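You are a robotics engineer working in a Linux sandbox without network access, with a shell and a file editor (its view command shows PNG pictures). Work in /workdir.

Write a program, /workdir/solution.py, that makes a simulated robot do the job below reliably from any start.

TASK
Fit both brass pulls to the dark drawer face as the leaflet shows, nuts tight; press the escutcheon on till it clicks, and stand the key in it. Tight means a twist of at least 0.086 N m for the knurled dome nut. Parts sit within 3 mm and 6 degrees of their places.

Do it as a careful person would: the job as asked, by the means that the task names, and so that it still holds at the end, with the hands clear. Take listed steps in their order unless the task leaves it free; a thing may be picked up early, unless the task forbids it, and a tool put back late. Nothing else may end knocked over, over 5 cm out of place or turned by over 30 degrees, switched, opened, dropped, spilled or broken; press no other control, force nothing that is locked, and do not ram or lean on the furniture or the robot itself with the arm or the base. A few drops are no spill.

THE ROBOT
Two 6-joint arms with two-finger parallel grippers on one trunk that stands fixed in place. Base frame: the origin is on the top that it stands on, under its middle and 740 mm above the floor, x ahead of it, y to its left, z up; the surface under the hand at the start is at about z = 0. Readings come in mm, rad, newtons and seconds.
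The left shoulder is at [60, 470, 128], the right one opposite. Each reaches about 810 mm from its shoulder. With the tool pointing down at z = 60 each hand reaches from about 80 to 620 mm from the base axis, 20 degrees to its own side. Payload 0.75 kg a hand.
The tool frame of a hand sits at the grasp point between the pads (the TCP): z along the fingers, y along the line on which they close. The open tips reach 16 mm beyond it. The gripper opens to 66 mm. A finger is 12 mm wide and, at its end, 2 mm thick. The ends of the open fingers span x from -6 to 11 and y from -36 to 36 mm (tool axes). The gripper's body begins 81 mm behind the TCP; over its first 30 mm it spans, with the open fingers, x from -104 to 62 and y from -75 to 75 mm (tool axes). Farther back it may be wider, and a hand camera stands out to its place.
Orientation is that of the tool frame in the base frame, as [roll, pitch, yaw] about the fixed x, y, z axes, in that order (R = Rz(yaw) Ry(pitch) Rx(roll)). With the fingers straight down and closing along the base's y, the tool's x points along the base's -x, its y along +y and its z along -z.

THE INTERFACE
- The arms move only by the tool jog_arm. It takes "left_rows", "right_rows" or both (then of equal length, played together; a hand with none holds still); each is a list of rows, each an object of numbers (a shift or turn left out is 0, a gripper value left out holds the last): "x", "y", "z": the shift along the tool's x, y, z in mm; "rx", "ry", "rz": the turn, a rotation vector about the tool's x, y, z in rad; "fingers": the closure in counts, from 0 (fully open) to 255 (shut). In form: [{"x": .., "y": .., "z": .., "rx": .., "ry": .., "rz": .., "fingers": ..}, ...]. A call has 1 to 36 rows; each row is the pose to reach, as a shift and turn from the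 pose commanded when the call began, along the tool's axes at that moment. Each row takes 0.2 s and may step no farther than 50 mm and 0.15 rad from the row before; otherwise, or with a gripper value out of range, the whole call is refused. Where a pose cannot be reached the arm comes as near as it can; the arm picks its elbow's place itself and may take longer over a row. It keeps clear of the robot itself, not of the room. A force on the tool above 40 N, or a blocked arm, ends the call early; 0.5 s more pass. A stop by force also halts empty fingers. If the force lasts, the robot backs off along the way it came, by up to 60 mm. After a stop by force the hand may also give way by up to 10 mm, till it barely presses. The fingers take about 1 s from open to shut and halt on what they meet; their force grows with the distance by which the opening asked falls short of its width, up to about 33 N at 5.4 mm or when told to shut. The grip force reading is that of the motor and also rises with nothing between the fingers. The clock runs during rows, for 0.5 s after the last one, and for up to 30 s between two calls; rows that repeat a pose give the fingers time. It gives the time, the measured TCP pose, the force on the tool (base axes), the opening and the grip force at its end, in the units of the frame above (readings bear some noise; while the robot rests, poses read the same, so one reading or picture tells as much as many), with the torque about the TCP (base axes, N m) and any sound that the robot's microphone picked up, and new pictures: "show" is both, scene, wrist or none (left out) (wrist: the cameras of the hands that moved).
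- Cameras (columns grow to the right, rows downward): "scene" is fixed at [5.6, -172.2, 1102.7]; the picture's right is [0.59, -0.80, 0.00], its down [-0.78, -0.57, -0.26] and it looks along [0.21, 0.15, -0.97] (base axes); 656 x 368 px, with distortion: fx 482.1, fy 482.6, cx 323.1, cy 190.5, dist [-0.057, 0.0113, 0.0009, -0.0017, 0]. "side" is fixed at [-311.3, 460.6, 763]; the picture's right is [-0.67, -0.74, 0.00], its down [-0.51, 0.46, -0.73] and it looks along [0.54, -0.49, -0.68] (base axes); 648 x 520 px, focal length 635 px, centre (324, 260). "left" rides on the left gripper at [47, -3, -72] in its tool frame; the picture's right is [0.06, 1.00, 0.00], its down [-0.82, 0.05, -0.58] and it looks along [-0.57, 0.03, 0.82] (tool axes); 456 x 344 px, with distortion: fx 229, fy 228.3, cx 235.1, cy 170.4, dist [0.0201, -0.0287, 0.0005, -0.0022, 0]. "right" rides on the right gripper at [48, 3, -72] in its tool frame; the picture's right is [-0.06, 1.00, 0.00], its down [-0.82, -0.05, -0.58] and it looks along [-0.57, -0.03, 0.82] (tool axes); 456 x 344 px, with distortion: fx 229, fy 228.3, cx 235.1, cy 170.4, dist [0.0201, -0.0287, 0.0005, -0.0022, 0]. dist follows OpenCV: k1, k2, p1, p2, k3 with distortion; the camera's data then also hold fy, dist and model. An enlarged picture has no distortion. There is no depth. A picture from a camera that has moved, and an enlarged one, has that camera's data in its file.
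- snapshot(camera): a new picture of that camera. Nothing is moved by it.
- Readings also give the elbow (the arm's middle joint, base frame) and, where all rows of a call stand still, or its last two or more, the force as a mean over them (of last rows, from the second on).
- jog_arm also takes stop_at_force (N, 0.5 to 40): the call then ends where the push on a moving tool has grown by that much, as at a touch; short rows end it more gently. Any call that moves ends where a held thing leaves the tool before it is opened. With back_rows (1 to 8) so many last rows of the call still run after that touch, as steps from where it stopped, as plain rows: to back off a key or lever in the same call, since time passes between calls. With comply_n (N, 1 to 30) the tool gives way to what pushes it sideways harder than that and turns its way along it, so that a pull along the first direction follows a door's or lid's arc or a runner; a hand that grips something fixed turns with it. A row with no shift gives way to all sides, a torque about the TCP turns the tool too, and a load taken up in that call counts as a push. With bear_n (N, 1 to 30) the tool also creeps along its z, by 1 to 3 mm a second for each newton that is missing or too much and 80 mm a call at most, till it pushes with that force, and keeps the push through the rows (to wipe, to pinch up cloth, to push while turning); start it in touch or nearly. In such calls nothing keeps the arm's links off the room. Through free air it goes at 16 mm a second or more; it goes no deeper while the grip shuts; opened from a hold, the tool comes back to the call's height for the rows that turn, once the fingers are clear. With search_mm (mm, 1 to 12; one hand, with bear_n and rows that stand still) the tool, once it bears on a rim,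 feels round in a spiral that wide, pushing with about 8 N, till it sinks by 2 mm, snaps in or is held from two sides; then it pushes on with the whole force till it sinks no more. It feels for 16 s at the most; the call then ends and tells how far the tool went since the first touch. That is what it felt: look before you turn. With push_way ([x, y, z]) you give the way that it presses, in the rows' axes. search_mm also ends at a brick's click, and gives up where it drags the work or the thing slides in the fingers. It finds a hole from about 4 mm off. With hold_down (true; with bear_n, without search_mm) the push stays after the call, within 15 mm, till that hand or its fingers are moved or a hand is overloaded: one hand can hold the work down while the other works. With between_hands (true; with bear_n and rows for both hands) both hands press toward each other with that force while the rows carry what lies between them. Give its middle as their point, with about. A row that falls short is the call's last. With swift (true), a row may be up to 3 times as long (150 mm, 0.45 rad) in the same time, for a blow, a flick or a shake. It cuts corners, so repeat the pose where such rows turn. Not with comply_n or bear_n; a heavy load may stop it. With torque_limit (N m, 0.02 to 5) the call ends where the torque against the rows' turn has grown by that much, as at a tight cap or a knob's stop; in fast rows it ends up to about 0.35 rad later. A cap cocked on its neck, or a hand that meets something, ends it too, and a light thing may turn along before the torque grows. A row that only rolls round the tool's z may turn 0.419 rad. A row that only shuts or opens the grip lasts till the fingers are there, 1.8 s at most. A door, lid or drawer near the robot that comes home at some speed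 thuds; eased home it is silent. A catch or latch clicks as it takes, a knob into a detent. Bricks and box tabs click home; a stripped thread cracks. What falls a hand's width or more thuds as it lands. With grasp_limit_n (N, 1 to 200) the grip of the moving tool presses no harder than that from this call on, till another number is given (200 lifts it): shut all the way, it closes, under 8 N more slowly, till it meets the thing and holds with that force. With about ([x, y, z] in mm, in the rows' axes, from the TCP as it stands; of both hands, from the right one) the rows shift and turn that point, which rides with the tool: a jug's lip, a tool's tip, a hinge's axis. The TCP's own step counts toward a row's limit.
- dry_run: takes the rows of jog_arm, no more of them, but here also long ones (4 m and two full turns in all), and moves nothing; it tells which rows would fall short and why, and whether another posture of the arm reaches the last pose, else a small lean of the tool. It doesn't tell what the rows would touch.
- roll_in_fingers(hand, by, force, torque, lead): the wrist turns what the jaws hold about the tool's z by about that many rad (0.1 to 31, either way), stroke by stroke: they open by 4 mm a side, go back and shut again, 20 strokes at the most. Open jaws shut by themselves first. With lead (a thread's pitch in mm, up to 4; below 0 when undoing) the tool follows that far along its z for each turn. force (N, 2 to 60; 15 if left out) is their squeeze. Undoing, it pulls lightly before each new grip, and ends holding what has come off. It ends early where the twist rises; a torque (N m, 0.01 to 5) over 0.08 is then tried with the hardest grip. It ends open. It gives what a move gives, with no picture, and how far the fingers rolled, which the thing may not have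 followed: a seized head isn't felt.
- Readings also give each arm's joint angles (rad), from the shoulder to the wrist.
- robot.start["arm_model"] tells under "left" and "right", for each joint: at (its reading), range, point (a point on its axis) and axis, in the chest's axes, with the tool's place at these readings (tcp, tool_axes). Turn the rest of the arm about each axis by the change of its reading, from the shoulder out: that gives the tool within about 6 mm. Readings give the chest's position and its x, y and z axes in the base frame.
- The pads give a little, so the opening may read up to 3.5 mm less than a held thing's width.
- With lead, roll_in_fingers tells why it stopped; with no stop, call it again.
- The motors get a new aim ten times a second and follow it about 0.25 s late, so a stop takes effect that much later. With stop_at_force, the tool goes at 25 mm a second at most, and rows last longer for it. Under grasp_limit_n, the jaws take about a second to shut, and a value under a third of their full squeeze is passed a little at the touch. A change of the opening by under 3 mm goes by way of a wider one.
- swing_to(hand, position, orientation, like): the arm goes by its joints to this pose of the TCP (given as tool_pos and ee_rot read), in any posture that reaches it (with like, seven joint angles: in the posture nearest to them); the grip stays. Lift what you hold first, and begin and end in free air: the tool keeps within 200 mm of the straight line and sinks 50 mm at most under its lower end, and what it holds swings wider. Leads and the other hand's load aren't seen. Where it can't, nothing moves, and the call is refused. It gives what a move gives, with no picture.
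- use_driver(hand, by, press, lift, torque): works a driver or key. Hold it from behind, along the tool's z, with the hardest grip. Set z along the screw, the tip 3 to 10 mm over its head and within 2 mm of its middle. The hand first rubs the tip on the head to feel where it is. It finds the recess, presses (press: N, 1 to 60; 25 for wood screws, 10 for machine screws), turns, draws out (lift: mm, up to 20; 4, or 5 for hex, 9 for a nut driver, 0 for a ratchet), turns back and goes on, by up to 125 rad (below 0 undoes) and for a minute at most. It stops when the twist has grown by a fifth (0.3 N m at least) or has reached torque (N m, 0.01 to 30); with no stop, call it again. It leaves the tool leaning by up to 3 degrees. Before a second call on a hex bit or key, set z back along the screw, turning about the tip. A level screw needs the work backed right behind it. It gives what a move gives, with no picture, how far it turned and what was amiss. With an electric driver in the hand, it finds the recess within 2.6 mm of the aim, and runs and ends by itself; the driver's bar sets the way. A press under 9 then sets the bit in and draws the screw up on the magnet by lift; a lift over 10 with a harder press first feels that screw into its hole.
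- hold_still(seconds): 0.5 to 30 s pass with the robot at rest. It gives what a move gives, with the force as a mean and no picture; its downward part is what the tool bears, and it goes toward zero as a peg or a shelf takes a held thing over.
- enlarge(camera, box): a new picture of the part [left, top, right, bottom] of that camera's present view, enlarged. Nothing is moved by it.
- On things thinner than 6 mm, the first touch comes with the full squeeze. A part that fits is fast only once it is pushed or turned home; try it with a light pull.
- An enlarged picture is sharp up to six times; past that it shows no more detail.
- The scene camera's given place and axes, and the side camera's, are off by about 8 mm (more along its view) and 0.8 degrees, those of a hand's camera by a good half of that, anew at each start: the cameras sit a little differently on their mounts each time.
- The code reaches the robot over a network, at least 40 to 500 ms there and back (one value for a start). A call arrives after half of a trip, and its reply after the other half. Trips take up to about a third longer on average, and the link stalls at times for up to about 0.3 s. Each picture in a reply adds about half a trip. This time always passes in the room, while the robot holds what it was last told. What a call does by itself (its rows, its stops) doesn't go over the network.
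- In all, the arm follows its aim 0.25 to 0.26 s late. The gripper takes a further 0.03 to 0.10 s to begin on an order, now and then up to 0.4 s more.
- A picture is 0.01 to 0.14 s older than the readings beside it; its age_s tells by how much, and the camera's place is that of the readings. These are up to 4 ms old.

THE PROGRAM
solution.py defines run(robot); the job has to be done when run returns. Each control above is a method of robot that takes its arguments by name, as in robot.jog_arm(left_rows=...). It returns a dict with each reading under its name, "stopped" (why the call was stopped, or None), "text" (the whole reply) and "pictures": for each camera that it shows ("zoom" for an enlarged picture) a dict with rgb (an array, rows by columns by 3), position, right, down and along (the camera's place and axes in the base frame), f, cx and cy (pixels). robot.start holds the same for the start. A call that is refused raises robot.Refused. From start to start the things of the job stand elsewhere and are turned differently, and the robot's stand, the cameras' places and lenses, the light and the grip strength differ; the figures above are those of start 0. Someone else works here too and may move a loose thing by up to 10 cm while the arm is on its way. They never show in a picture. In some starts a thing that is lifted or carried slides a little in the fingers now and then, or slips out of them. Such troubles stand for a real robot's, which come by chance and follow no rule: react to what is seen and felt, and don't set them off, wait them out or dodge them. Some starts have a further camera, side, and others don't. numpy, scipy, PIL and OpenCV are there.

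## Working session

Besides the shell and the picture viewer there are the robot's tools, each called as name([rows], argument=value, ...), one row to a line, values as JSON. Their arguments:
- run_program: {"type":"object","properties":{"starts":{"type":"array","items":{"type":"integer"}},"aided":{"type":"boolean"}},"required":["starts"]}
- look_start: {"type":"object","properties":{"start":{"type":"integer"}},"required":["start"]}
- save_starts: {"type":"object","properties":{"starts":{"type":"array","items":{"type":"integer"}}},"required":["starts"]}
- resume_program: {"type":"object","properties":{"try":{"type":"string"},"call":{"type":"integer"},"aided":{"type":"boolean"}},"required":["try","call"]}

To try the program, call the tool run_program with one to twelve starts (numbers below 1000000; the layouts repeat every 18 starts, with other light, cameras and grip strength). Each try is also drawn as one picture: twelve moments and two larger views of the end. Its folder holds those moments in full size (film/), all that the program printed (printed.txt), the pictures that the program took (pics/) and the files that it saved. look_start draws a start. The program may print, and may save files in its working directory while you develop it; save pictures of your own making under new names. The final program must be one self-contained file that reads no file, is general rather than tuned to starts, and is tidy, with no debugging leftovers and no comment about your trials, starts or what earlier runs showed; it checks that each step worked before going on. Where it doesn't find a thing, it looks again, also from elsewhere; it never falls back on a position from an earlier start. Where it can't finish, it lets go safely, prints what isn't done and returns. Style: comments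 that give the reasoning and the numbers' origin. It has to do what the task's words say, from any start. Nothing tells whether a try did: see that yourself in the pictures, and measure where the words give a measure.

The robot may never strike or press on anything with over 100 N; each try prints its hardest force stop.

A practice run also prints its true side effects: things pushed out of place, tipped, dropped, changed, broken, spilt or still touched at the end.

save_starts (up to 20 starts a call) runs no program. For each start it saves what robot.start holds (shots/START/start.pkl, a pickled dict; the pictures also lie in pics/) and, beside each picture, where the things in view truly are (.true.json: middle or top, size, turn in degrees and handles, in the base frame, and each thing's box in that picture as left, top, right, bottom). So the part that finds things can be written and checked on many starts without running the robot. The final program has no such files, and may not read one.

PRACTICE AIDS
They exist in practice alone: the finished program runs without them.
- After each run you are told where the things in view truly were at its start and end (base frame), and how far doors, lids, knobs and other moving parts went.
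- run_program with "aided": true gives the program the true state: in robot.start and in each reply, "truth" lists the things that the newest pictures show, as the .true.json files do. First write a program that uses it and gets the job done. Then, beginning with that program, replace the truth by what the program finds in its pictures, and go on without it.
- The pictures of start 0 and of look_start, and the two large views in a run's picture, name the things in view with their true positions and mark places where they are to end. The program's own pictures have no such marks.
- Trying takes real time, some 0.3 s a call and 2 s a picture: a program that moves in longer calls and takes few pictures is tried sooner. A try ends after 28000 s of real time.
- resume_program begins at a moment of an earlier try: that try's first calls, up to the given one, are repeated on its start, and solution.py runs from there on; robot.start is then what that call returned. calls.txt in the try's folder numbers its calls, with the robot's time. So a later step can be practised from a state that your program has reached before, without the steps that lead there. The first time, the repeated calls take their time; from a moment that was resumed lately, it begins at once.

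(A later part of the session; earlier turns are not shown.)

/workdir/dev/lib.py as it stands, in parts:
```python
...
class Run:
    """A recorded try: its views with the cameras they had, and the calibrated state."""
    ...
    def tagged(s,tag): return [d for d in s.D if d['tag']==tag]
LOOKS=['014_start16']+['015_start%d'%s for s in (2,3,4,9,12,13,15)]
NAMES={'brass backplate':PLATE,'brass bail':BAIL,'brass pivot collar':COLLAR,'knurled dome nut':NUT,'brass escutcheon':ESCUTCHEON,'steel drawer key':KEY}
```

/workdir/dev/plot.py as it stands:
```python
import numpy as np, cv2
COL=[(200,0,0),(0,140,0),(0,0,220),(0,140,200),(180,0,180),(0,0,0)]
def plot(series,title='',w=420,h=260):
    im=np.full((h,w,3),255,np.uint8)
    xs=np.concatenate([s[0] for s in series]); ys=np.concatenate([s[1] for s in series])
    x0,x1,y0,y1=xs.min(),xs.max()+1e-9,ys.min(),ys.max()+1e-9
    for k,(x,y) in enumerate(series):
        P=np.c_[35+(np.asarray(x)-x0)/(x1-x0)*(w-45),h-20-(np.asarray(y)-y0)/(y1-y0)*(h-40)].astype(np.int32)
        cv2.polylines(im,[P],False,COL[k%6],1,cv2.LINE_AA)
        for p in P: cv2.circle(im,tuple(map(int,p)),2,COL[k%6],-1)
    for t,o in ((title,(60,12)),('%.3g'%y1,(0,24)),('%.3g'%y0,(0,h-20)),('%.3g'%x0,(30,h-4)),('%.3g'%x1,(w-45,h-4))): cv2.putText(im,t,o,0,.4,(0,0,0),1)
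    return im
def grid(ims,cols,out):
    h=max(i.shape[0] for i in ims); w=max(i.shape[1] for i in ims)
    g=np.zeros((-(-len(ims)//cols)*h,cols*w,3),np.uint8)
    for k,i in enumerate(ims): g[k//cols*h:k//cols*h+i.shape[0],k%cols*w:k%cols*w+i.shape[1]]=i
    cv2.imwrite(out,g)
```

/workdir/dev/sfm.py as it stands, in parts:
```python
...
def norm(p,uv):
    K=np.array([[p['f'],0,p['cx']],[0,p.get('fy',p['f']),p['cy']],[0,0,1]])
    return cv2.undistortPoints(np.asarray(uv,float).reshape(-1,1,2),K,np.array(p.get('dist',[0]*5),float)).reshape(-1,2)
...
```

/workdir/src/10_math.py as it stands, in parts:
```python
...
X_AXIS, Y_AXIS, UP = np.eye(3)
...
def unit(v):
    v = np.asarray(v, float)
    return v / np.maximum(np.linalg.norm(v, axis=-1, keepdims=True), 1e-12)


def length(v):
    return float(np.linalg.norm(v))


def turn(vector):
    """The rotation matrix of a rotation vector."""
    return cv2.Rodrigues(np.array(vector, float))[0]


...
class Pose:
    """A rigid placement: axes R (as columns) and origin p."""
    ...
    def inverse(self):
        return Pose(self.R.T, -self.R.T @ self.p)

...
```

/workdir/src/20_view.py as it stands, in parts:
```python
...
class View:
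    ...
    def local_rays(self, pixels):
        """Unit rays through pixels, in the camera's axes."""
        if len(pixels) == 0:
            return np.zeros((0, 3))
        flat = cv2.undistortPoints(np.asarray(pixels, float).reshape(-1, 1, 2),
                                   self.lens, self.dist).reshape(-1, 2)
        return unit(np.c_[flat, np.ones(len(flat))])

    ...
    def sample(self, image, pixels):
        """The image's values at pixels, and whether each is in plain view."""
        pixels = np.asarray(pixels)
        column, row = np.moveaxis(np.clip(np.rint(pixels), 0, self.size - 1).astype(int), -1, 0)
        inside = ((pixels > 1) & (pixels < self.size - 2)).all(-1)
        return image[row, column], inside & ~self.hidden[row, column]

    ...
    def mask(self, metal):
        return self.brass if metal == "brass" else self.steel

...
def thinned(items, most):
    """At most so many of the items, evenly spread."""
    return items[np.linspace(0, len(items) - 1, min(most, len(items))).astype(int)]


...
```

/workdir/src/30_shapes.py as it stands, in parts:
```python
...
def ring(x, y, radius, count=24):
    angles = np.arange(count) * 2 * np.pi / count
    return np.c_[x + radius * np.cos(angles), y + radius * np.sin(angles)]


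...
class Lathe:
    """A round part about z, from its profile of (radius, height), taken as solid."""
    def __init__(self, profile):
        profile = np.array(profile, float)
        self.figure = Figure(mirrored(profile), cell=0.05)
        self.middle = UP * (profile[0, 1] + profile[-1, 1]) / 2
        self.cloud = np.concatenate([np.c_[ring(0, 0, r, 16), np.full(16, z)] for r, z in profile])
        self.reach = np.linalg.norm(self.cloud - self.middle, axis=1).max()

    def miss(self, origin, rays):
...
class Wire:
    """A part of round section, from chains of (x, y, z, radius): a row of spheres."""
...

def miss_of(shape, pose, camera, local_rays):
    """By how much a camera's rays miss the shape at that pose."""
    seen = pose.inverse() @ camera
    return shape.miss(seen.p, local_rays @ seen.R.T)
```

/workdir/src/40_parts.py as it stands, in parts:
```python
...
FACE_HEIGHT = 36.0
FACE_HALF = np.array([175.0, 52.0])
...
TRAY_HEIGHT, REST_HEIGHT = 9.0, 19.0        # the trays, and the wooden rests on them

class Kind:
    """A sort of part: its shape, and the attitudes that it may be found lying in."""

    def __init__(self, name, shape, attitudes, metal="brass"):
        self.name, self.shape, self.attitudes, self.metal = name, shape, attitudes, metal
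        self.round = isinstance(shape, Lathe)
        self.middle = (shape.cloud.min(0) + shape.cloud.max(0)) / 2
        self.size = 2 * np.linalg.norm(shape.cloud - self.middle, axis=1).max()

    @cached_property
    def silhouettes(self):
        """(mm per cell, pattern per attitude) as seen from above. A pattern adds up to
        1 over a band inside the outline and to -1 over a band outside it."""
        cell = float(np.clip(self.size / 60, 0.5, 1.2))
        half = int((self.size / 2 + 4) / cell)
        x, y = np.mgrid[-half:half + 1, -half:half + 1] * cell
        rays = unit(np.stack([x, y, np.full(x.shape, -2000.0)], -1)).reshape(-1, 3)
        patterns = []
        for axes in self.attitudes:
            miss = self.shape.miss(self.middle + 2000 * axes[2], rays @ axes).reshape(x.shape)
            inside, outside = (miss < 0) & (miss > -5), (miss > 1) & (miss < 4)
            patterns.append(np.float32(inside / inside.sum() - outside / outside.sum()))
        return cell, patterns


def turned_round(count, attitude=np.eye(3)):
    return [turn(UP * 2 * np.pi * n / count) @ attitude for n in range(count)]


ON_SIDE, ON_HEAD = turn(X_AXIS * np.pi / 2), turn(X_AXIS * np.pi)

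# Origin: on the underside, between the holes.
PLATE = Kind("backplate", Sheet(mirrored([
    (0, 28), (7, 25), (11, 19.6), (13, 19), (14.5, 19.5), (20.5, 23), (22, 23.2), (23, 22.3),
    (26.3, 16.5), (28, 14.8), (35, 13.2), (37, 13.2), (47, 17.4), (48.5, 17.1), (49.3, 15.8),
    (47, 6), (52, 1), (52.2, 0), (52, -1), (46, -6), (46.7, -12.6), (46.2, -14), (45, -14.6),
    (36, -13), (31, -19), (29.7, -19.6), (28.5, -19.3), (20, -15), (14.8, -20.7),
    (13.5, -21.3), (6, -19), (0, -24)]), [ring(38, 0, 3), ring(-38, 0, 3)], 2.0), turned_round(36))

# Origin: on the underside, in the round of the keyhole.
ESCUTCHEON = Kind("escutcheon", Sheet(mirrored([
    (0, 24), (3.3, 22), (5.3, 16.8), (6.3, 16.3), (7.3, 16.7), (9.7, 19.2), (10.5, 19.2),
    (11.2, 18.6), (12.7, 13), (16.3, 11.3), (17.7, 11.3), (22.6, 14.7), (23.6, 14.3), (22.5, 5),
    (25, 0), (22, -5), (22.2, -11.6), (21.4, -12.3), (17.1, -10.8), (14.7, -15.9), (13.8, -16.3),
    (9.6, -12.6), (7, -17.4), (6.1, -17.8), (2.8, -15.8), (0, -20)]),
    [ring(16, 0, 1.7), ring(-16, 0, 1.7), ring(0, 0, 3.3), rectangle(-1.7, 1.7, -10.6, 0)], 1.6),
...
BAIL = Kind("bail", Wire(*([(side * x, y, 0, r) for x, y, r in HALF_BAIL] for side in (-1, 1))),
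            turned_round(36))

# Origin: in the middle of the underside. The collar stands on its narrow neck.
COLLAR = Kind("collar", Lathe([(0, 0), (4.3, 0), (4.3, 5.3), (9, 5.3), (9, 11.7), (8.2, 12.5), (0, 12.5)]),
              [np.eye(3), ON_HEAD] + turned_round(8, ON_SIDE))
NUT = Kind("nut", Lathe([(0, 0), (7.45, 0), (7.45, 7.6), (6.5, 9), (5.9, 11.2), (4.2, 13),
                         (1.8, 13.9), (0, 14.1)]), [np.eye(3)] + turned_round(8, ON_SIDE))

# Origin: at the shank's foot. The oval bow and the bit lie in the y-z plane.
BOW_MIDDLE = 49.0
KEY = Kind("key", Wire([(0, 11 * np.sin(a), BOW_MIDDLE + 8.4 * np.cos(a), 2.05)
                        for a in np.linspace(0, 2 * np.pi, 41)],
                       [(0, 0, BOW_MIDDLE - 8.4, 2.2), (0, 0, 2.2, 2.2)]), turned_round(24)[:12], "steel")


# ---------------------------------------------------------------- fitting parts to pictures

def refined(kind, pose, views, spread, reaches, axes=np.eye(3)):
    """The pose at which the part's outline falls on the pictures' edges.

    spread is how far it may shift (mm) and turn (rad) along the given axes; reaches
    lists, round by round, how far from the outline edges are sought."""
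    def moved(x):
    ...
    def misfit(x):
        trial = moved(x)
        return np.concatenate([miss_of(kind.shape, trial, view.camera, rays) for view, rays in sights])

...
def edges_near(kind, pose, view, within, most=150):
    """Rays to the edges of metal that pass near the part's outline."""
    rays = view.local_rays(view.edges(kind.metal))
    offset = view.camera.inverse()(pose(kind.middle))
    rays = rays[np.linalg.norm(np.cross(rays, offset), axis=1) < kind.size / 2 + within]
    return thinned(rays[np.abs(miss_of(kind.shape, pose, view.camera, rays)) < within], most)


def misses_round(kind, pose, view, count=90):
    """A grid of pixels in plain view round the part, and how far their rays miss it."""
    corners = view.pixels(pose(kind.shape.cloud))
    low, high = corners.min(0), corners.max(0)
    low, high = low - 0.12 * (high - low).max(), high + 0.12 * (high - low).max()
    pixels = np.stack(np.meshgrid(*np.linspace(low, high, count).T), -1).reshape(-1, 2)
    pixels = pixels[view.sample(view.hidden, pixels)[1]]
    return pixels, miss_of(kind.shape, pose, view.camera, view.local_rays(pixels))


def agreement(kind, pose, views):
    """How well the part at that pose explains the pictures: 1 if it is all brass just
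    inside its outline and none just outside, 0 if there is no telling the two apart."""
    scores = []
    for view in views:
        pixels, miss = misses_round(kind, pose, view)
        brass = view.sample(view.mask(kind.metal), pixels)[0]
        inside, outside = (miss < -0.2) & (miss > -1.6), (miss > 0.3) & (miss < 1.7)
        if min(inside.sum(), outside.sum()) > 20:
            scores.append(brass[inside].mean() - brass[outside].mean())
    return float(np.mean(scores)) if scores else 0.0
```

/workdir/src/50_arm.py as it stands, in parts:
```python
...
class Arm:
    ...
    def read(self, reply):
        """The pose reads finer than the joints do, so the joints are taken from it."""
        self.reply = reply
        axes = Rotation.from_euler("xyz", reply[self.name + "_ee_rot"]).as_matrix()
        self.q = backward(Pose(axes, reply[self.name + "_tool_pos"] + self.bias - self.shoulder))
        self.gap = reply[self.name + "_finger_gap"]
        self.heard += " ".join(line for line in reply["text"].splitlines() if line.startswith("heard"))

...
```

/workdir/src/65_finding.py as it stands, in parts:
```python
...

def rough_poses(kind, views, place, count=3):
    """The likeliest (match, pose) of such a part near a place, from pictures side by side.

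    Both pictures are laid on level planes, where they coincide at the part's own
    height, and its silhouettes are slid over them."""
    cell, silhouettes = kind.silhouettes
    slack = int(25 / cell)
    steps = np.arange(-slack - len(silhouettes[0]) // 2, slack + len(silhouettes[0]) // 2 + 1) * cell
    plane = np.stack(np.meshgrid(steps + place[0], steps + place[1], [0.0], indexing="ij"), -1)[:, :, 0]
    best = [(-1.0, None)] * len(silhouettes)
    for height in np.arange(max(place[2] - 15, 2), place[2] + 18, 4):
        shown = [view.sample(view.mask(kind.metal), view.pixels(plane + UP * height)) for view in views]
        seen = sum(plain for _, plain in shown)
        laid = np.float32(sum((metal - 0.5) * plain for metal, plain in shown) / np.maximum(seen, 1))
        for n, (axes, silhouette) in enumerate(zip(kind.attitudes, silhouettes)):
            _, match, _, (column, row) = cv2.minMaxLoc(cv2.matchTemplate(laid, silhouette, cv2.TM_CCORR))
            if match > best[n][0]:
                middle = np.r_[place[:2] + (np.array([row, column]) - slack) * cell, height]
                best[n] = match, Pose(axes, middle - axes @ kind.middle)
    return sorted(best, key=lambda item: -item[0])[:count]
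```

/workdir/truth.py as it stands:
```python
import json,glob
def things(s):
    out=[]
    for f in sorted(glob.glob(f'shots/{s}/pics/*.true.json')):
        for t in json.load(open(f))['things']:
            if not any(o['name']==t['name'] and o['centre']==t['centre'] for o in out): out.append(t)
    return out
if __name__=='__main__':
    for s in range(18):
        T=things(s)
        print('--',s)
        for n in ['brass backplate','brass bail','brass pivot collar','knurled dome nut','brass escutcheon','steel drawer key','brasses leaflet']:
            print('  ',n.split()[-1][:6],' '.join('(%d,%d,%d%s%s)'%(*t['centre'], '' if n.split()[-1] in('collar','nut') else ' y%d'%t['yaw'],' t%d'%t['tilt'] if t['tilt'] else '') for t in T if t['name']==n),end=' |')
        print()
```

View /workdir/v/a.png

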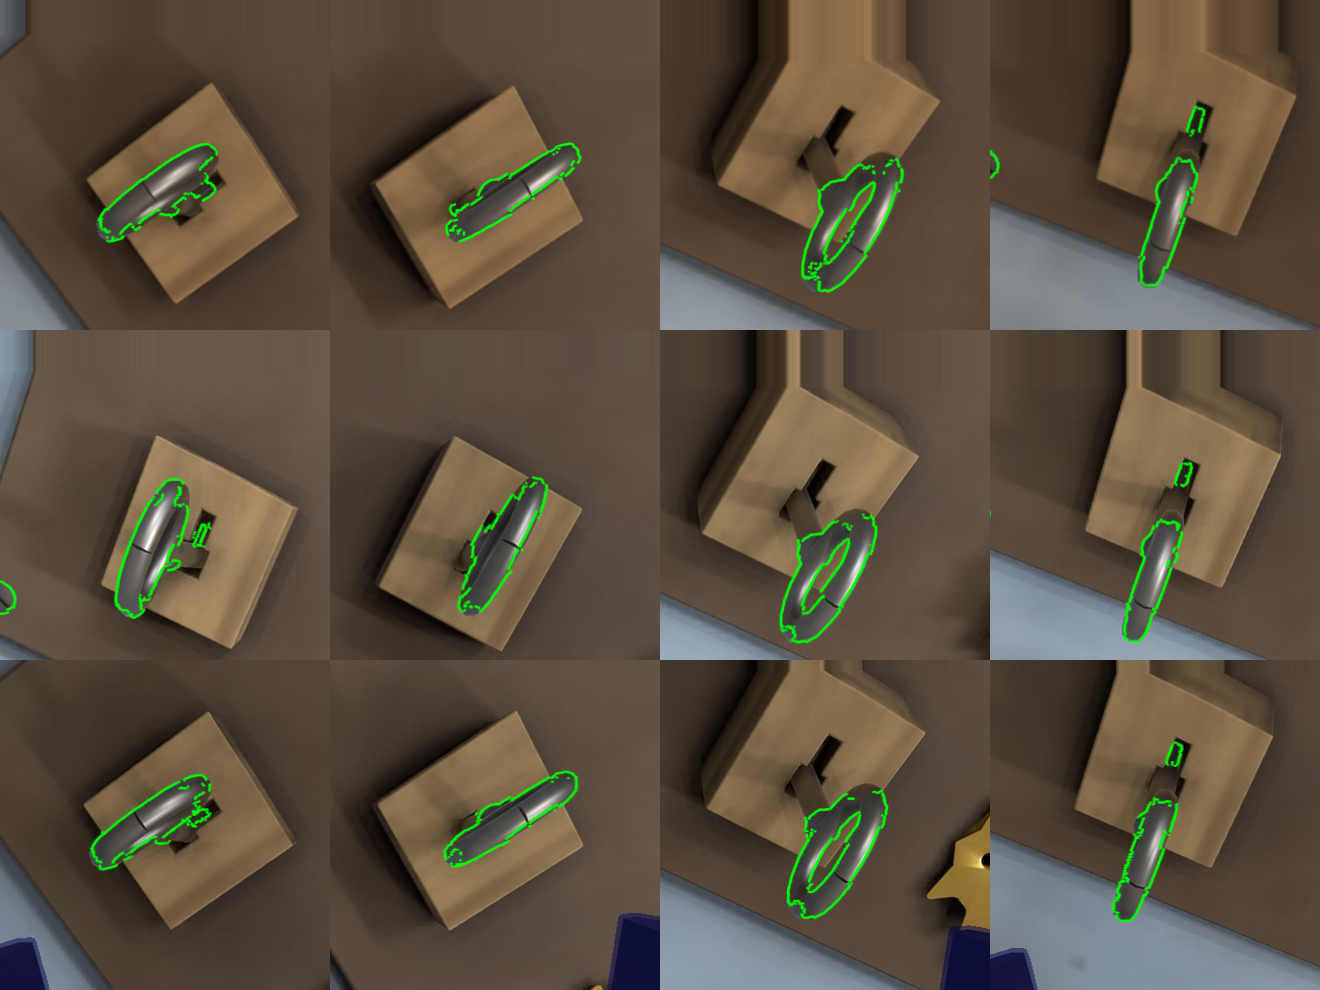

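```bash
cd /workdir; python - <<'E'
p='src/40_parts.py'; s=open(p).read()
a=s.index('class Kind:'); b=s.index('def turned_round')
s=s[:a]+'''class Kind:
    """A sort of part: its shape, and the attitudes that it may be found lying in.

    Metal seen at a grazing angle mirrors what is round it and loses its own colour.
    shining lists what still shows it, as seen from above, the side and below."""

    def __init__(self, name, shape, attitudes, shining=None, metal="brass"):
        self.name, self.shape, self.attitudes, self.metal = name, shape, attitudes, metal
        self.shining = shining or [shape] * 3
        self.round = isinstance(shape, Lathe)
        self.middle = middle_of(shape)
        self.size = 2 * np.linalg.norm(shape.cloud - self.middle, axis=1).max()

    def shine(self, way):
        """What shines when seen from that direction, in the part's axes."""
        return self.shining[1 - round(unit(way)[2] / 1.4)]

    def misses(self, pose, camera, rays):
        """By how much a camera's rays miss the whole part, and what shines of it."""
        shine = self.shine(pose.inverse()(camera.p))
        whole = miss_of(self.shape, pose, camera, rays)
        return whole, whole if shine is self.shape else miss_of(shine, pose, camera, rays)

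    def outline_miss(self, pose, camera, rays):
        """Either outline may show as an edge, so the nearer one counts."""
        whole, shine = self.misses(pose, camera, rays)
        return np.where(np.abs(whole) < np.abs(shine), whole, shine)

    def lowest(self, pose):
        return float(pose(self.shape.cloud)[:, 2].min())

    @cached_property
    def silhouettes(self):
        """(mm per cell, pattern per attitude) as seen from above. A pattern adds up to
        1 over a band inside the outline and to -1 over a band outside it."""
        cell = float(np.clip(self.size / 60, 0.5, 1.2))
        half = int((self.size / 2 + 4) / cell)
        x, y = np.mgrid[-half:half + 1, -half:half + 1] * cell
        rays = unit(np.stack([x, y, np.full(x.shape, -2000.0)], -1)).reshape(-1, 3)
        patterns = []
        for axes in self.attitudes:
            shine = self.shine(axes[2])
            miss = shine.miss(middle_of(shine) + 2000 * axes[2], rays @ axes).reshape(x.shape)
            inside, outside = (miss < 0) & (miss > -5), (miss > 1) & (miss < 4)
            patterns.append(np.float32(inside / inside.sum() - outside / outside.sum()))
        return cell, patterns


'''+s[b:]
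a=s.index('# Origin: in the middle of the underside.'); b=s.index('# ---------------------------------------------------------------- fitting parts')
s=s[:a]+'''# Origin: in the middle of the underside. The collar stands on its narrow neck.
COLLAR_TOP = [(9, 11.7), (8.2, 12.5), (0, 12.5)]
COLLAR_SHAPE = Lathe([(0, 0), (4.3, 0), (4.3, 5.3), (9, 5.3)] + COLLAR_TOP)
COLLAR = Kind("collar", COLLAR_SHAPE, [np.eye(3), ON_HEAD] + turned_round(8, ON_SIDE),
              [Lathe([(0, 11.3), (9, 11.3)] + COLLAR_TOP), COLLAR_SHAPE,
               Lathe([(0, 5.3), (9, 5.3), (9, 5.9), (0, 5.9)])])
NUT_TOP = [(7.45, 7.6), (6.5, 9), (5.9, 11.2), (4.2, 13), (1.8, 13.9), (0, 14.1)]
NUT_SHAPE = Lathe([(0, 0), (7.45, 0)] + NUT_TOP)
NUT = Kind("nut", NUT_SHAPE, [np.eye(3)] + turned_round(12, ON_SIDE),
           [Lathe([(0, 7), (7.45, 7)] + NUT_TOP), NUT_SHAPE, NUT_SHAPE])

# Origin: at the shank's foot. The oval bow and the bit lie in the y-z plane.
BOW_MIDDLE = 49.0
BOW = [(0, 11 * np.sin(a), BOW_MIDDLE + 8.4 * np.cos(a), 2.05) for a in np.linspace(0, 2 * np.pi, 41)]
FERRULE = [(0, 0, BOW_MIDDLE - 9, 2.2), (0, 0, BOW_MIDDLE - 12, 3.4)]
KEY = Kind("key", Wire(BOW, FERRULE, [(0, 0, BOW_MIDDLE - 12, 2.2), (0, 0, 2.2, 2.2)]),
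           turned_round(24)[:12], [Wire(BOW, FERRULE)] * 3, "steel")


'''+s[b:]
s=s.replace("np.concatenate([miss_of(kind.shape, trial, view.camera, rays) for view, rays in sights])","np.concatenate([kind.outline_miss(trial, view.camera, rays) for view, rays in sights])")
s=s.replace("thinned(rays[np.abs(miss_of(kind.shape, pose, view.camera, rays)) < within], most)","thinned(rays[np.abs(kind.outline_miss(pose, view.camera, rays)) < within], most)")
a=s.index('def misses_round')
s=s[:a]+'''def agreement(kind, pose, views):
    """How well the part at that pose explains the pictures: 1 if it is all metal just
    inside its outline and none just outside, 0 if there is no telling the two apart."""
    scores = []
    for view in views:
        corners = view.pixels(pose(kind.shape.cloud))
        low, high = corners.min(0), corners.max(0)
        low, high = low - 0.12 * (high - low).max(), high + 0.12 * (high - low).max()
        pixels = np.stack(np.meshgrid(*np.linspace(low, high, 90).T), -1).reshape(-1, 2)
        metal, plain = view.sample(view.mask(kind.metal), pixels)
        whole, shine = kind.misses(pose, view.camera, view.local_rays(pixels))
        inside, outside = plain & (shine < -0.2) & (shine > -1.6), plain & (whole > 0.3) & (whole < 1.7)
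        if min(inside.sum(), outside.sum()) > 20:
            scores.append(metal[inside].mean() - metal[outside].mean())
    return float(np.mean(scores)) if scores else 0.0
'''
open(p,'w').write(s)
p='src/30_shapes.py'; s=open(p).read()
s=s.replace('''def miss_of(''','''def middle_of(shape):
    return (shape.cloud.min(0) + shape.cloud.max(0)) / 2


def miss_of(''')
s=s.replace('''        self.middle = UP * (profile[0, 1] + profile[-1, 1]) / 2
        self.cloud = np.concatenate([np.c_[ring(0, 0, r, 16), np.full(16, z)] for r, z in profile])
''','''        self.cloud = np.concatenate([np.c_[ring(0, 0, r, 16), np.full(16, z)] for r, z in profile])
        self.middle = middle_of(self)
''')
open(p,'w').write(s)
p='src/65_finding.py'; s=open(p).read()
s=s.replace('''def rough_poses(kind, views, place, count=3):
    """The likeliest (match, pose) of such a part near a place, from pictures side by side.
''','''def rough_poses(kind, views, place):
    """The likeliest poses of such a part near a place, for each way up that it may lie.
''')
s=s.replace("Both pictures are laid on level planes","The pictures are laid on level planes")
s=s.replace("best[n] = match, Pose(axes, middle - axes @ kind.middle)\n    return sorted(best, key=lambda item: -item[0])[:count]\n","""best[n] = match, Pose(axes, middle - axes @ middle_of(kind.shine(axes[2])))
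    best.sort(key=lambda item: -item[0])
    poses = [pose for match, pose in best if match > 0.6 * best[0][0]]
    return sum(([pose for pose in poses if round(pose.R[2, 2]) == way][:3] for way in (1, 0, -1)), [])


def floors_under(kind, pose, views, face):
    """The heights that a small part may rest at, by the colour round it."""
    around = pose(kind.middle) + np.c_[ring(0, 0, kind.size / 2 + 3), np.full(24, -6)]
    if np.all(np.abs(face.inverse()(pose.p)[:2]) < FACE_HALF) and pose.p[2] > 25:
        return [FACE_HEIGHT]
    brown = np.concatenate([value[plain] for value, plain in
                            (view.sample(view.brown, view.pixels(around)) for view in views)] + [[0.5]])
    return [0.0] * (brown.mean() < 0.75) + [TRAY_HEIGHT, REST_HEIGHT] * (brown.mean() > 0.25)


def identify(kinds, views, place, face):
    """(score, kind, pose) for the part near a place; the score is that of agreement()."""
    found = [(0.0, None, None)]
    for kind in kinds:
        for pose in rough_poses(kind, views, place):
            if kind.round:
                # These lie square, but may have any heading on their side.
                pose = refined(kind, pose, views, [3, 3, 3, 0.02, 0.02, 0.3], [3, 1.5, 0.8])
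                # From above, a collar on its head differs only in being 5 mm lower.
                afloat = min(abs(kind.lowest(pose) - floor) for floor in floors_under(kind, pose, views, face))
                doubt = 0.05 * max(afloat - 1.5, 0)
            else:
                lean = 0.06 if kind is KEY else 0.2
                pose = refined(kind, pose, views, [4, 4, 4, lean, lean, 0.2], [4, 2, 1, 0.7])
                doubt = 0
            found.append((agreement(kind, pose, views) - doubt, kind, pose))
    return max(found, key=lambda item: item[0])
""")
open(p,'w').write(s)
E
cat > dev/t26.py <<'E'
from lib import *
import lib
from truth import things
import time
Z=[]
for name in LOOKS[int(sys.argv[1]):int(sys.argv[2])]:
    r=Run(name); T=[t for t in things(r.n) if t['name'] in NAMES]; print('--',name,end=' '); t0=time.time()
    for d in r.tagged('thing'):
        t=min(T,key=lambda o:length(o['centre'][:2]-d['place'][:2])); kind=NAMES[t['name']]
        V=[r.view(n) for n in d['views']]
        kinds=[KEY] if d['metal']=='steel' else [k for k in (PLATE,BAIL,ESCUTCHEON,COLLAR,NUT) if .45*k.size<d['size']<1.5*k.size+8]
        a,k,p=identify(kinds,V,d['place'],r.face)
        if length(t['centre'][:2]-d['place'][:2])>30: print('\n  FALSE',d['place'],d['size'],k and k.name,'%.2f'%a); continue
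        if k is None: print('\n  NONE',t['name'],d['size']); continue
        bad=k is not kind or abs(p.tilt*57.3-t['tilt'])>8 and not(k is BAIL) or a<.7
        print(('\n  BAD '+kind.name+' size %.0f '%d['size'] if bad else '')+'%s%.2f z%+.1f t%.0f/%d'%(k.name[0],a,p(k.middle)[2]-t['centre'][2],p.tilt*57.3,t['tilt']),end='\n' if bad else ' | ')
    print('%.0fs'%(time.time()-t0))
E
sleep 200; cat v/t22.txt | grep start
```

```text
014_start16 [259.9  104.47] -88.78 m0.145 
015_start2 [265.57  52.84] -89.30 m0.136 
015_start3 [320.96   1.15] -89.89 m0.151 
015_start4 [316.41  11.8 ] -88.49 m0.145 
015_start9 [269.62  54.29] -89.37 m0.128 
015_start12 [312.3  107.17] -88.87 m0.139 
015_start13 [322.94   5.23] -89.03 m0.117 
015_start15 [317.92  55.95] -89.08 m0.152   File "<stdin>", line 112
    s=s.replace("best[n] = match, Pose(axes, middle - axes @ kind.middle)\n    return sorted(best, key=lambda item: -item[0])[:count]\n","""best[n] = match, Pose(axes, middle - axes @ middle_of(kind.shine(axes[2])))
                                                                                                                                         ^^^^^^^^^^^^^^^^^^^^^^^^^^^^^^^^^^^^^^^^^^^^^^^^^^^^^^^^^^^^^^^^^^^^^^^^^^^^^^
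SyntaxError: invalid syntax. Perhaps you forgot a comma?
```

```bash
cd /workdir; python - <<'E'
import re
p='src/40_parts.py'; s=open(p).read()
a=s.index('class Kind:'); b=s.index('def turned_round')
s=s[:a]+'''class Kind:
    """A sort of part: its shape, and the attitudes that it may be found lying in.

    Metal seen at a grazing angle mirrors what is round it and loses its own colour.
    shining lists what still shows it, as seen from above, the side and below."""

    def __init__(self, name, shape, attitudes, shining=None, metal="brass"):
        self.name, self.shape, self.attitudes, self.metal = name, shape, attitudes, metal
        self.shining = shining or [shape] * 3
        self.round = isinstance(shape, Lathe)
        self.middle = middle_of(shape)
        self.size = 2 * np.linalg.norm(shape.cloud - self.middle, axis=1).max()

    def shine(self, way):
        """What shines when seen from that direction, in the part's axes."""
        return self.shining[1 - round(unit(way)[2] / 1.4)]

    def misses(self, pose, camera, rays):
        """By how much a camera's rays miss the whole part, and what shines of it."""
        shine = self.shine(pose.inverse()(camera.p))
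        whole = miss_of(self.shape, pose, camera, rays)
        return whole, whole if shine is self.shape else miss_of(shine, pose, camera, rays)

    def outline_miss(self, pose, camera, rays):
        """Either outline may show as an edge, so the nearer one counts."""
        whole, shine = self.misses(pose, camera, rays)
        return np.where(np.abs(whole) < np.abs(shine), whole, shine)

    def lowest(self, pose):
        return float(pose(self.shape.cloud)[:, 2].min())

    @cached_property
    def silhouettes(self):
        """(mm per cell, pattern per attitude) as seen from above. A pattern adds up to
        1 over a band inside the outline and to -1 over a band outside it."""
        cell = float(np.clip(self.size / 60, 0.5, 1.2))
        half = int((self.size / 2 + 4) / cell)
        x, y = np.mgrid[-half:half + 1, -half:half + 1] * cell
        rays = unit(np.stack([x, y, np.full(x.shape, -2000.0)], -1)).reshape(-1, 3)
        patterns = []
        for axes in self.attitudes:
            shine = self.shine(axes[2])
            miss = shine.miss(middle_of(shine) + 2000 * axes[2], rays @ axes).reshape(x.shape)
            inside, outside = (miss < 0) & (miss > -5), (miss > 1) & (miss < 4)
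            patterns.append(np.float32(inside / inside.sum() - outside / outside.sum()))
        return cell, patterns


'''+s[b:]
a=s.index('# Origin: in the middle of the underside.'); b=s.index('# ---------------------------------------------------------------- fitting parts')
s=s[:a]+'''# Origin: in the middle of the underside. The collar stands on its narrow neck.
COLLAR_TOP = [(9, 11.7), (8.2, 12.5), (0, 12.5)]
COLLAR_SHAPE = Lathe([(0, 0), (4.3, 0), (4.3, 5.3), (9, 5.3)] + COLLAR_TOP)
COLLAR = Kind("collar", COLLAR_SHAPE, [np.eye(3), ON_HEAD] + turned_round(8, ON_SIDE),
              [Lathe([(0, 11.3), (9, 11.3)] + COLLAR_TOP), COLLAR_SHAPE,
               Lathe([(0, 5.3), (9, 5.3), (9, 5.9), (0, 5.9)])])
NUT_TOP = [(7.45, 7.6), (6.5, 9), (5.9, 11.2), (4.2, 13), (1.8, 13.9), (0, 14.1)]
NUT_SHAPE = Lathe([(0, 0), (7.45, 0)] + NUT_TOP)
NUT = Kind("nut", NUT_SHAPE, [np.eye(3)] + turned_round(12, ON_SIDE),
           [Lathe([(0, 7), (7.45, 7)] + NUT_TOP), NUT_SHAPE, NUT_SHAPE])

# Origin: at the shank's foot. The oval bow and the bit lie in the y-z plane.
BOW_MIDDLE = 49.0
BOW = [(0, 11 * np.sin(a), BOW_MIDDLE + 8.4 * np.cos(a), 2.05) for a in np.linspace(0, 2 * np.pi, 41)]
FERRULE = [(0, 0, BOW_MIDDLE - 9, 2.2), (0, 0, BOW_MIDDLE - 12, 3.4)]
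KEY = Kind("key", Wire(BOW, FERRULE, [(0, 0, BOW_MIDDLE - 12, 2.2), (0, 0, 2.2, 2.2)]),
           turned_round(24)[:12], [Wire(BOW, FERRULE)] * 3, "steel")


'''+s[b:]
s=s.replace("np.concatenate([miss_of(kind.shape, trial, view.camera, rays) for view, rays in sights])","np.concatenate([kind.outline_miss(trial, view.camera, rays) for view, rays in sights])")
s=s.replace("thinned(rays[np.abs(miss_of(kind.shape, pose, view.camera, rays)) < within], most)","thinned(rays[np.abs(kind.outline_miss(pose, view.camera, rays)) < within], most)")
a=s.index('def misses_round')
s=s[:a]+'''def agreement(kind, pose, views):
    """How well the part at that pose explains the pictures: 1 if it is all metal just
    inside its outline and none just outside, 0 if there is no telling the two apart."""
    scores = []
    for view in views:
        corners = view.pixels(pose(kind.shape.cloud))
        low, high = corners.min(0), corners.max(0)
        low, high = low - 0.12 * (high - low).max(), high + 0.12 * (high - low).max()
        pixels = np.stack(np.meshgrid(*np.linspace(low, high, 90).T), -1).reshape(-1, 2)
        metal, plain = view.sample(view.mask(kind.metal), pixels)
        whole, shine = kind.misses(pose, view.camera, view.local_rays(pixels))
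        inside, outside = plain & (shine < -0.2) & (shine > -1.6), plain & (whole > 0.3) & (whole < 1.7)
        if min(inside.sum(), outside.sum()) > 20:
            scores.append(metal[inside].mean() - metal[outside].mean())
    return float(np.mean(scores)) if scores else 0.0
'''
open(p,'w').write(s)
p='src/30_shapes.py'; s=open(p).read()
s=s.replace('''def miss_of(''','''def middle_of(shape):
    return (shape.cloud.min(0) + shape.cloud.max(0)) / 2


def miss_of(''')
s=s.replace('''        self.middle = UP * (profile[0, 1] + profile[-1, 1]) / 2
        self.cloud = np.concatenate([np.c_[ring(0, 0, r, 16), np.full(16, z)] for r, z in profile])
''','''        self.cloud = np.concatenate([np.c_[ring(0, 0, r, 16), np.full(16, z)] for r, z in profile])
        self.middle = middle_of(self)
''')
open(p,'w').write(s)
p='src/65_finding.py'; s=open(p).read()
s=s.replace('''def rough_poses(kind, views, place, count=3):
    """The likeliest (match, pose) of such a part near a place, from pictures side by side.
''','''def rough_poses(kind, views, place):
    """The likeliest poses of such a part near a place, for each way up that it may lie.
''')
s=s.replace("Both pictures are laid on level planes","The pictures are laid on level planes")
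a=s.index("best[n] = match, Pose(axes")
s=s[:a]+'''best[n] = match, Pose(axes, middle - axes @ middle_of(kind.shine(axes[2])))
    best.sort(key=lambda item: -item[0])
    poses = [pose for match, pose in best if match > max(0.6 * best[0][0], 0.2)]
    return sum(([pose for pose in poses if round(pose.R[2, 2]) == way][:3] for way in (1, 0, -1)), [])


def floors_under(kind, pose, views, face):
    """The heights that a small part may rest at, by the colour round it."""
    if np.all(np.abs(face.inverse()(pose.p)[:2]) < FACE_HALF) and pose.p[2] > 25:
        return [FACE_HEIGHT]
    around = pose(kind.middle) + np.c_[ring(0, 0, kind.size / 2 + 3), np.full(24, -6)]
    shown = [view.sample(view.brown, view.pixels(around)) for view in views]
    brown = np.concatenate([value[plain] for value, plain in shown] + [[0.5]]).mean()
    return [0.0] * bool(brown < 0.75) + [TRAY_HEIGHT, REST_HEIGHT] * bool(brown > 0.25)


def identify(kinds, views, place, face):
    """(score, kind, pose) for the part near a place; the score is that of agreement()."""
    found = [(0.0, None, None)]
    for kind in kinds:
        for pose in rough_poses(kind, views, place):
            if kind.round:
                # These lie square, but may have any heading on their side.
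                pose = refined(kind, pose, views, [3, 3, 3, 0.02, 0.02, 0.3], [3, 1.5, 0.8])
                # From above, a collar on its head differs only in being 5 mm lower.
                floors = np.array(floors_under(kind, pose, views, face))
                doubt = 0.05 * max(np.abs(kind.lowest(pose) - floors).min() - 1.5, 0)
            else:
                lean = 0.06 if kind is KEY else 0.2
                pose = refined(kind, pose, views, [4, 4, 4, lean, lean, 0.2], [4, 2, 1, 0.7])
                doubt = 0
            found.append((agreement(kind, pose, views) - doubt, kind, pose))
    return max(found, key=lambda item: item[0])
'''
open(p,'w').write(s)
E
(python dev/t26.py 0 4 > v/o1.txt 2>&1 &  python dev/t26.py 4 8 > v/o2.txt 2>&1; wait); cat v/o1.txt v/o2.txt
```

```text
-- 014_start16 
  FALSE [466.04 625.68  55.  ] 9.89412784576416 key 0.33

  FALSE [466.04 625.68  55.  ] 9.89412784576416 key 0.04
b0.88 z-2.2 t0/0 | b0.79 z-1.6 t23/21 | b0.93 z-0.2 t9/9 | b0.94 z+1.5 t3/3 | n0.94 z-2.2 t0/0 | c0.99 z+0.4 t0/0 | n0.96 z-1.5 t1/0 | n0.97 z-0.9 t1/0 | n0.97 z-1.4 t1/0 | e0.93 z+0.6 t1/0 | c0.96 z-0.7 t0/0 | k0.87 z+0.2 t3/4 | 
  BAD key size 24 k0.65 z-1.4 t2/4
c0.99 z+0.5 t179/180 | c0.99 z-0.5 t1/0 | 65s
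-- 015_start2 b0.94 z-1.7 t0/0 | b0.93 z-1.9 t2/0 | b0.95 z+1.0 t3/3 | 
  FALSE [325.75 287.73  10.  ] 39.71137237548828 bail 0.97
b0.96 z+0.0 t3/3 | c0.99 z+0.4 t0/0 | c0.99 z-0.3 t1/0 | n0.88 z-2.6 t1/0 | n0.89 z-2.8 t1/0 | c0.91 z-1.0 t0/0 | e0.93 z+0.1 t2/0 | c0.91 z+0.5 t0/0 | k0.85 z-1.1 t2/4 | k0.75 z-1.6 t2/4 | n0.92 z-0.4 t90/90 | 50s
-- 015_start3 b0.93 z-1.3 t0/0 | b0.87 z-1.3 t23/21 | b0.92 z+1.1 t16/16 | b0.91 z-0.2 t2/3 | n0.98 z-0.7 t1/0 | n0.95 z-2.0 t0/0 | n0.88 z-3.0 t1/0 | c0.95 z-0.7 t90/90 | c0.99 z-0.3 t0/0 | e0.96 z-0.1 t22/22 | c0.94 z-0.4 t0/0 | k0.88 z+0.2 t2/4 | 
  BAD key size 19 k0.43 z-9.6 t1/4
c0.86 z-0.5 t89/90 | n0.95 z-2.1 t1/0 | 47s
-- 015_start4 b0.88 z-1.5 t0/0 | b0.90 z-1.7 t2/0 | b0.95 z+1.1 t3/3 | 
  BAD bail size 70 b0.53 z+5.9 t17/26

  BAD bail size 11 n0.37 z-15.1 t90/26
n0.96 z-0.8 t1/0 | c0.99 z-0.0 t0/0 | c0.94 z+0.9 t0/0 | n0.93 z-2.3 t0/0 | c0.99 z-0.9 t1/0 | e0.97 z-0.0 t1/0 | n0.97 z-1.5 t1/0 | c0.99 z-0.1 t0/0 | n0.92 z-2.4 t1/0 | k0.85 z+0.3 t2/4 | k0.86 z+0.7 t2/4 | 52s
-- 015_start9 b0.92 z-2.1 t0/0 | b0.94 z-1.8 t2/0 | 
  FALSE [184.18 303.82  10.  ] 18.057817459106445 collar 0.37
b0.97 z+0.5 t3/3 | 
  BAD bail size 74 b0.54 z+4.4 t14/25
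c0.99 z+0.7 t1/0 | n0.97 z-0.1 t1/0 | n0.85 z-3.6 t1/0 | e0.97 z-0.2 t1/0 | c0.91 z-0.2 t1/0 | k0.91 z-0.9 t1/4 | k0.88 z+0.5 t2/4 | c0.99 z-0.5 t0/0 | c0.96 z-0.6 t0/0 | 58s
-- 015_start12 b0.89 z-1.9 t0/0 | b0.86 z-1.5 t23/20 | b0.97 z+0.2 t13/16 | b0.93 z+0.2 t15/16 | b0.97 z+1.2 t3/3 | n0.96 z-1.6 t1/0 | n0.96 z-0.4 t1/0 | c0.98 z-0.2 t1/0 | n0.98 z-0.8 t0/0 | n0.96 z-0.4 t0/0 | e0.95 z+0.3 t2/0 | c0.92 z-0.7 t0/0 | k0.84 z-0.7 t2/4 | 
  BAD key size 8 k0.32 z-5.1 t5/4
c0.93 z-0.5 t0/0 | 52s
-- 015_start13 b0.95 z+1.0 t3/3 | b0.91 z-2.1 t23/21 | b0.86 z-1.9 t18/16 | b0.98 z+1.0 t2/3 | b0.94 z+0.6 t2/3 | 
  BAD bail size 21 c0.51 z-3.6 t90/3
c0.95 z-0.2 t0/0 | n0.93 z-2.3 t1/0 | c0.99 z-0.6 t0/0 | c0.98 z-0.8 t1/0 | c0.87 z-0.2 t90/90 | n0.90 z-2.8 t1/0 | e0.94 z-0.2 t1/0 | n0.94 z-2.0 t0/0 | k0.87 z+0.2 t2/4 | k0.88 z+0.4 t2/4 | n0.95 z-1.8 t1/0 | 52s
-- 015_start15 b0.90 z-2.6 t0/0 | b0.92 z-1.8 t1/0 | b0.95 z+0.2 t2/3 | n0.92 z-1.9 t1/0 | b0.96 z-0.4 t3/3 | 
  FALSE [187.83  -2.78  55.  ] 11.40388011932373 None 0.00

  FALSE [187.83  -2.78  55.  ] 11.40388011932373 key 0.07
c0.99 z+0.3 t1/0 | n0.96 z-1.7 t1/0 | c0.99 z+0.1 t0/0 | n0.93 z-0.3 t90/90 | e0.91 z+1.1 t15/13 | c0.93 z-0.7 t0/0 | 
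  FALSE [ 245.07 -241.2    55.  ] 8.605607032775879 key 0.06

  FALSE [ 245.07 -241.2    55.  ] 8.605607032775879 None 0.00
c0.99 z-1.0 t0/0 | k0.88 z-0.2 t2/4 | 
  BAD key size 21 k0.57 z-1.1 t2/4
n0.94 z-2.1 t1/0 | 51s
```

```bash
cd /workdir
python - <<'E'
p='src/40_parts.py'; s=open(p).read()
a=s.index('NUT_TOP ='); b=s.index("# Origin: at the shank's foot")
s=s[:a]+'''NUT = Kind("nut", Lathe([(0, 0), (7.45, 0), (7.45, 7.6), (6.5, 9), (5.9, 11.2), (4.2, 13),
                         (1.8, 13.9), (0, 14.1)]), [np.eye(3)] + turned_round(12, ON_SIDE))

'''+s[b:]
s=s.replace('''COLLAR = Kind("collar", COLLAR_SHAPE, [np.eye(3), ON_HEAD] + turned_round(8, ON_SIDE),''','''COLLAR = Kind("collar", COLLAR_SHAPE,
              [np.eye(3), ON_HEAD] + turned_round(8, ON_SIDE) + turned_round(8, ON_NECK_AND_RIM),''')
s=s.replace("ON_SIDE, ON_HEAD = turn(X_AXIS * np.pi / 2), turn(X_AXIS * np.pi)","ON_NECK_AND_RIM, ON_SIDE, ON_HEAD = (turn(X_AXIS * np.radians(angle)) for angle in (48, 90, 180))")
open(p,'w').write(s)
p='src/65_finding.py'; s=open(p).read()
s=s.replace('''    return sum(([pose for pose in poses if round(pose.R[2, 2]) == way][:3] for way in (1, 0, -1)), [])''','''    return sum(([pose for pose in poses if abs(pose.tilt - tilt) < 0.1][:3]
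                for tilt in {round(pose.tilt, 2) for pose in poses}), [])''')
a=s.index('def identify(')
s=s[:a]+'''def identify(kinds, views, place, face):
    """(score, kind, pose) for the part near a place; the score is that of agreement()."""
    def rated(kind, pose):
        if not kind.round:
            lean = 0.06 if kind is KEY else 0.2
            pose = refined(kind, pose, views, [4, 4, 4, lean, lean, 0.2], [5, 3, 2, 1, 0.7])
            return agreement(kind, pose, views), kind, pose
        # Round parts lie square, but may have any heading.
        pose = refined(kind, pose, views, [3, 3, 3, 0.02, 0.02, 0.3], [3, 1.5, 0.8])
        # From above, a collar on its head differs only in being 5 mm lower.
        afloat = np.abs(kind.lowest(pose) - np.array(floors_under(kind, pose, views, face))).min()
        return agreement(kind, pose, views) - 0.05 * max(afloat - 1.5, 0), kind, pose

    found = [rated(kind, pose) for kind in kinds for pose in rough_poses(kind, views, place)]
    score, kind, pose = max(found, key=lambda item: item[0], default=(0.0, None, None))
    if kind in (PLATE, BAIL, ESCUTCHEON) and score < 0.85:
        # One that leans on a tray's edge is too far from level for the fit to get there.
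        middle = pose(kind.middle)
        leaning = [turn(np.r_[way, 0]) @ turn(UP * pose.yaw) for way in ring(0, 0, 0.4, 6)]
        found += [rated(kind, Pose(axes, middle - axes @ kind.middle)) for axes in leaning]
    return max(found, key=lambda item: item[0], default=(0.0, None, None))
'''
open(p,'w').write(s)
E
(python dev/t26.py 0 4 > v/o1.txt 2>&1 &  python dev/t26.py 4 8 > v/o2.txt 2>&1; wait); cat v/o1.txt v/o2.txt | grep -v "FALSE\|BAD key" | sed 's/ t[012]\/0//g'
```

```text
-- 014_start16 

b0.88 z-2.2 | b0.79 z-1.6 t23/21 | b0.93 z-0.2 t9/9 | b0.94 z+1.5 t3/3 | n0.83 z-1.1 | c0.99 z+0.4 | n0.81 z-0.1 | n0.79 z+0.1 | n0.83 z-0.5 | e0.93 z+0.6 | c0.96 z-0.7 | k0.86 z+0.6 t3/4 | k0.84 z-0.4 t1/4 | c0.99 z+0.5 t179/180 | c0.99 z-0.5 | 74s
-- 015_start2 b0.94 z-1.7 | b0.93 z-1.9 | b0.95 z+1.0 t3/3 | 
b0.96 z+0.0 t3/3 | c0.99 z+0.4 | c0.99 z-0.3 | n0.86 z-0.1 | n0.90 z-0.4 | c0.91 z-1.0 | e0.93 z+0.1 | 
  BAD collar size 19 c0.91 z+2.7 t47/0
k0.85 z-1.1 t2/4 | k0.84 z-0.3 t1/4 | n0.92 z-0.4 t90/90 | 65s
-- 015_start3 b0.93 z-1.3 | b0.92 z-1.7 t21/21 | b0.92 z+1.2 t16/16 | b0.91 z-0.2 t2/3 | n0.82 z+0.1 | n0.83 z-1.0 | n0.84 z-0.9 | c0.95 z-0.7 t90/90 | c0.99 z-0.3 | e0.97 z-0.1 t22/22 | c0.94 z-0.4 | k0.88 z+0.2 t2/4 | 
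c0.86 z-0.5 t89/90 | n0.84 z-1.0 | 71s
-- 015_start4 b0.88 z-1.5 | b0.90 z-1.7 | b0.95 z+1.1 t3/3 | b0.94 z+0.5 t26/26 | 
  BAD bail size 11 n0.37 z-15.1 t90/26

  BAD nut size 16 n0.70 z+0.2
c0.99 z-0.0 | c0.94 z+0.9 | n0.81 z-1.1 | c0.99 z-0.9 | e0.97 z-0.0 | n0.87 z-1.1 | c0.99 z-0.1 | n0.89 z-0.4 | k0.85 z+0.2 t2/4 | k0.87 z+0.6 t2/4 | 68s
-- 015_start9 b0.92 z-2.1 | b0.94 z-1.8 | 
b0.97 z+0.5 t3/3 | b0.92 z+1.8 t24/25 | c0.99 z+0.7 | n0.80 z+0.3 | n0.86 z-1.4 | e0.97 z-0.3 | c0.91 z-0.2 | k0.91 z-0.9 t1/4 | k0.88 z+0.8 t2/4 | c0.99 z-0.5 | c0.96 z-0.6 | 67s
-- 015_start12 b0.89 z-1.9 | b0.86 z-1.5 t23/20 | b0.97 z+0.4 t14/16 | b0.93 z+0.2 t15/16 | b0.97 z+1.2 t3/3 | n0.84 z-1.1 | n0.82 z-0.2 | c0.98 z-0.2 | n0.84 z-0.1 | n0.77 z-0.1 | e0.95 z+0.3 | c0.92 z-0.7 | k0.85 z-1.2 t3/4 | 
c0.93 z-0.5 | 65s
-- 015_start13 b0.95 z+1.0 t3/3 | b0.90 z-2.1 t23/21 | b0.90 z-2.2 t18/16 | b0.98 z+1.0 t2/3 | b0.94 z+0.6 t2/3 | 
  BAD bail size 21 c0.51 z-3.6 t90/3
c0.95 z-0.2 | n0.83 z-0.8 | c0.99 z-0.6 | c0.98 z-0.8 | c0.87 z-0.2 t90/90 | n0.86 z-1.1 | e0.94 z-0.2 | n0.80 z-0.9 | k0.86 z+0.2 t2/4 | k0.88 z-0.1 t2/4 | n0.83 z-0.3 | 78s
-- 015_start15 b0.90 z-2.6 | b0.92 z-1.8 | b0.95 z+0.2 t2/3 | n0.82 z+0.2 | b0.96 z-0.4 t3/3 | 

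c0.99 z+0.3 | n0.84 z-0.2 | c0.99 z+0.1 | n0.93 z-0.3 t90/90 | e0.91 z+1.1 t15/13 | c0.93 z-0.7 | 

c0.99 z-1.0 | k0.87 z-0.3 t2/4 | k0.77 z-1.0 t2/4 | n0.82 z-0.6 | 66s
```

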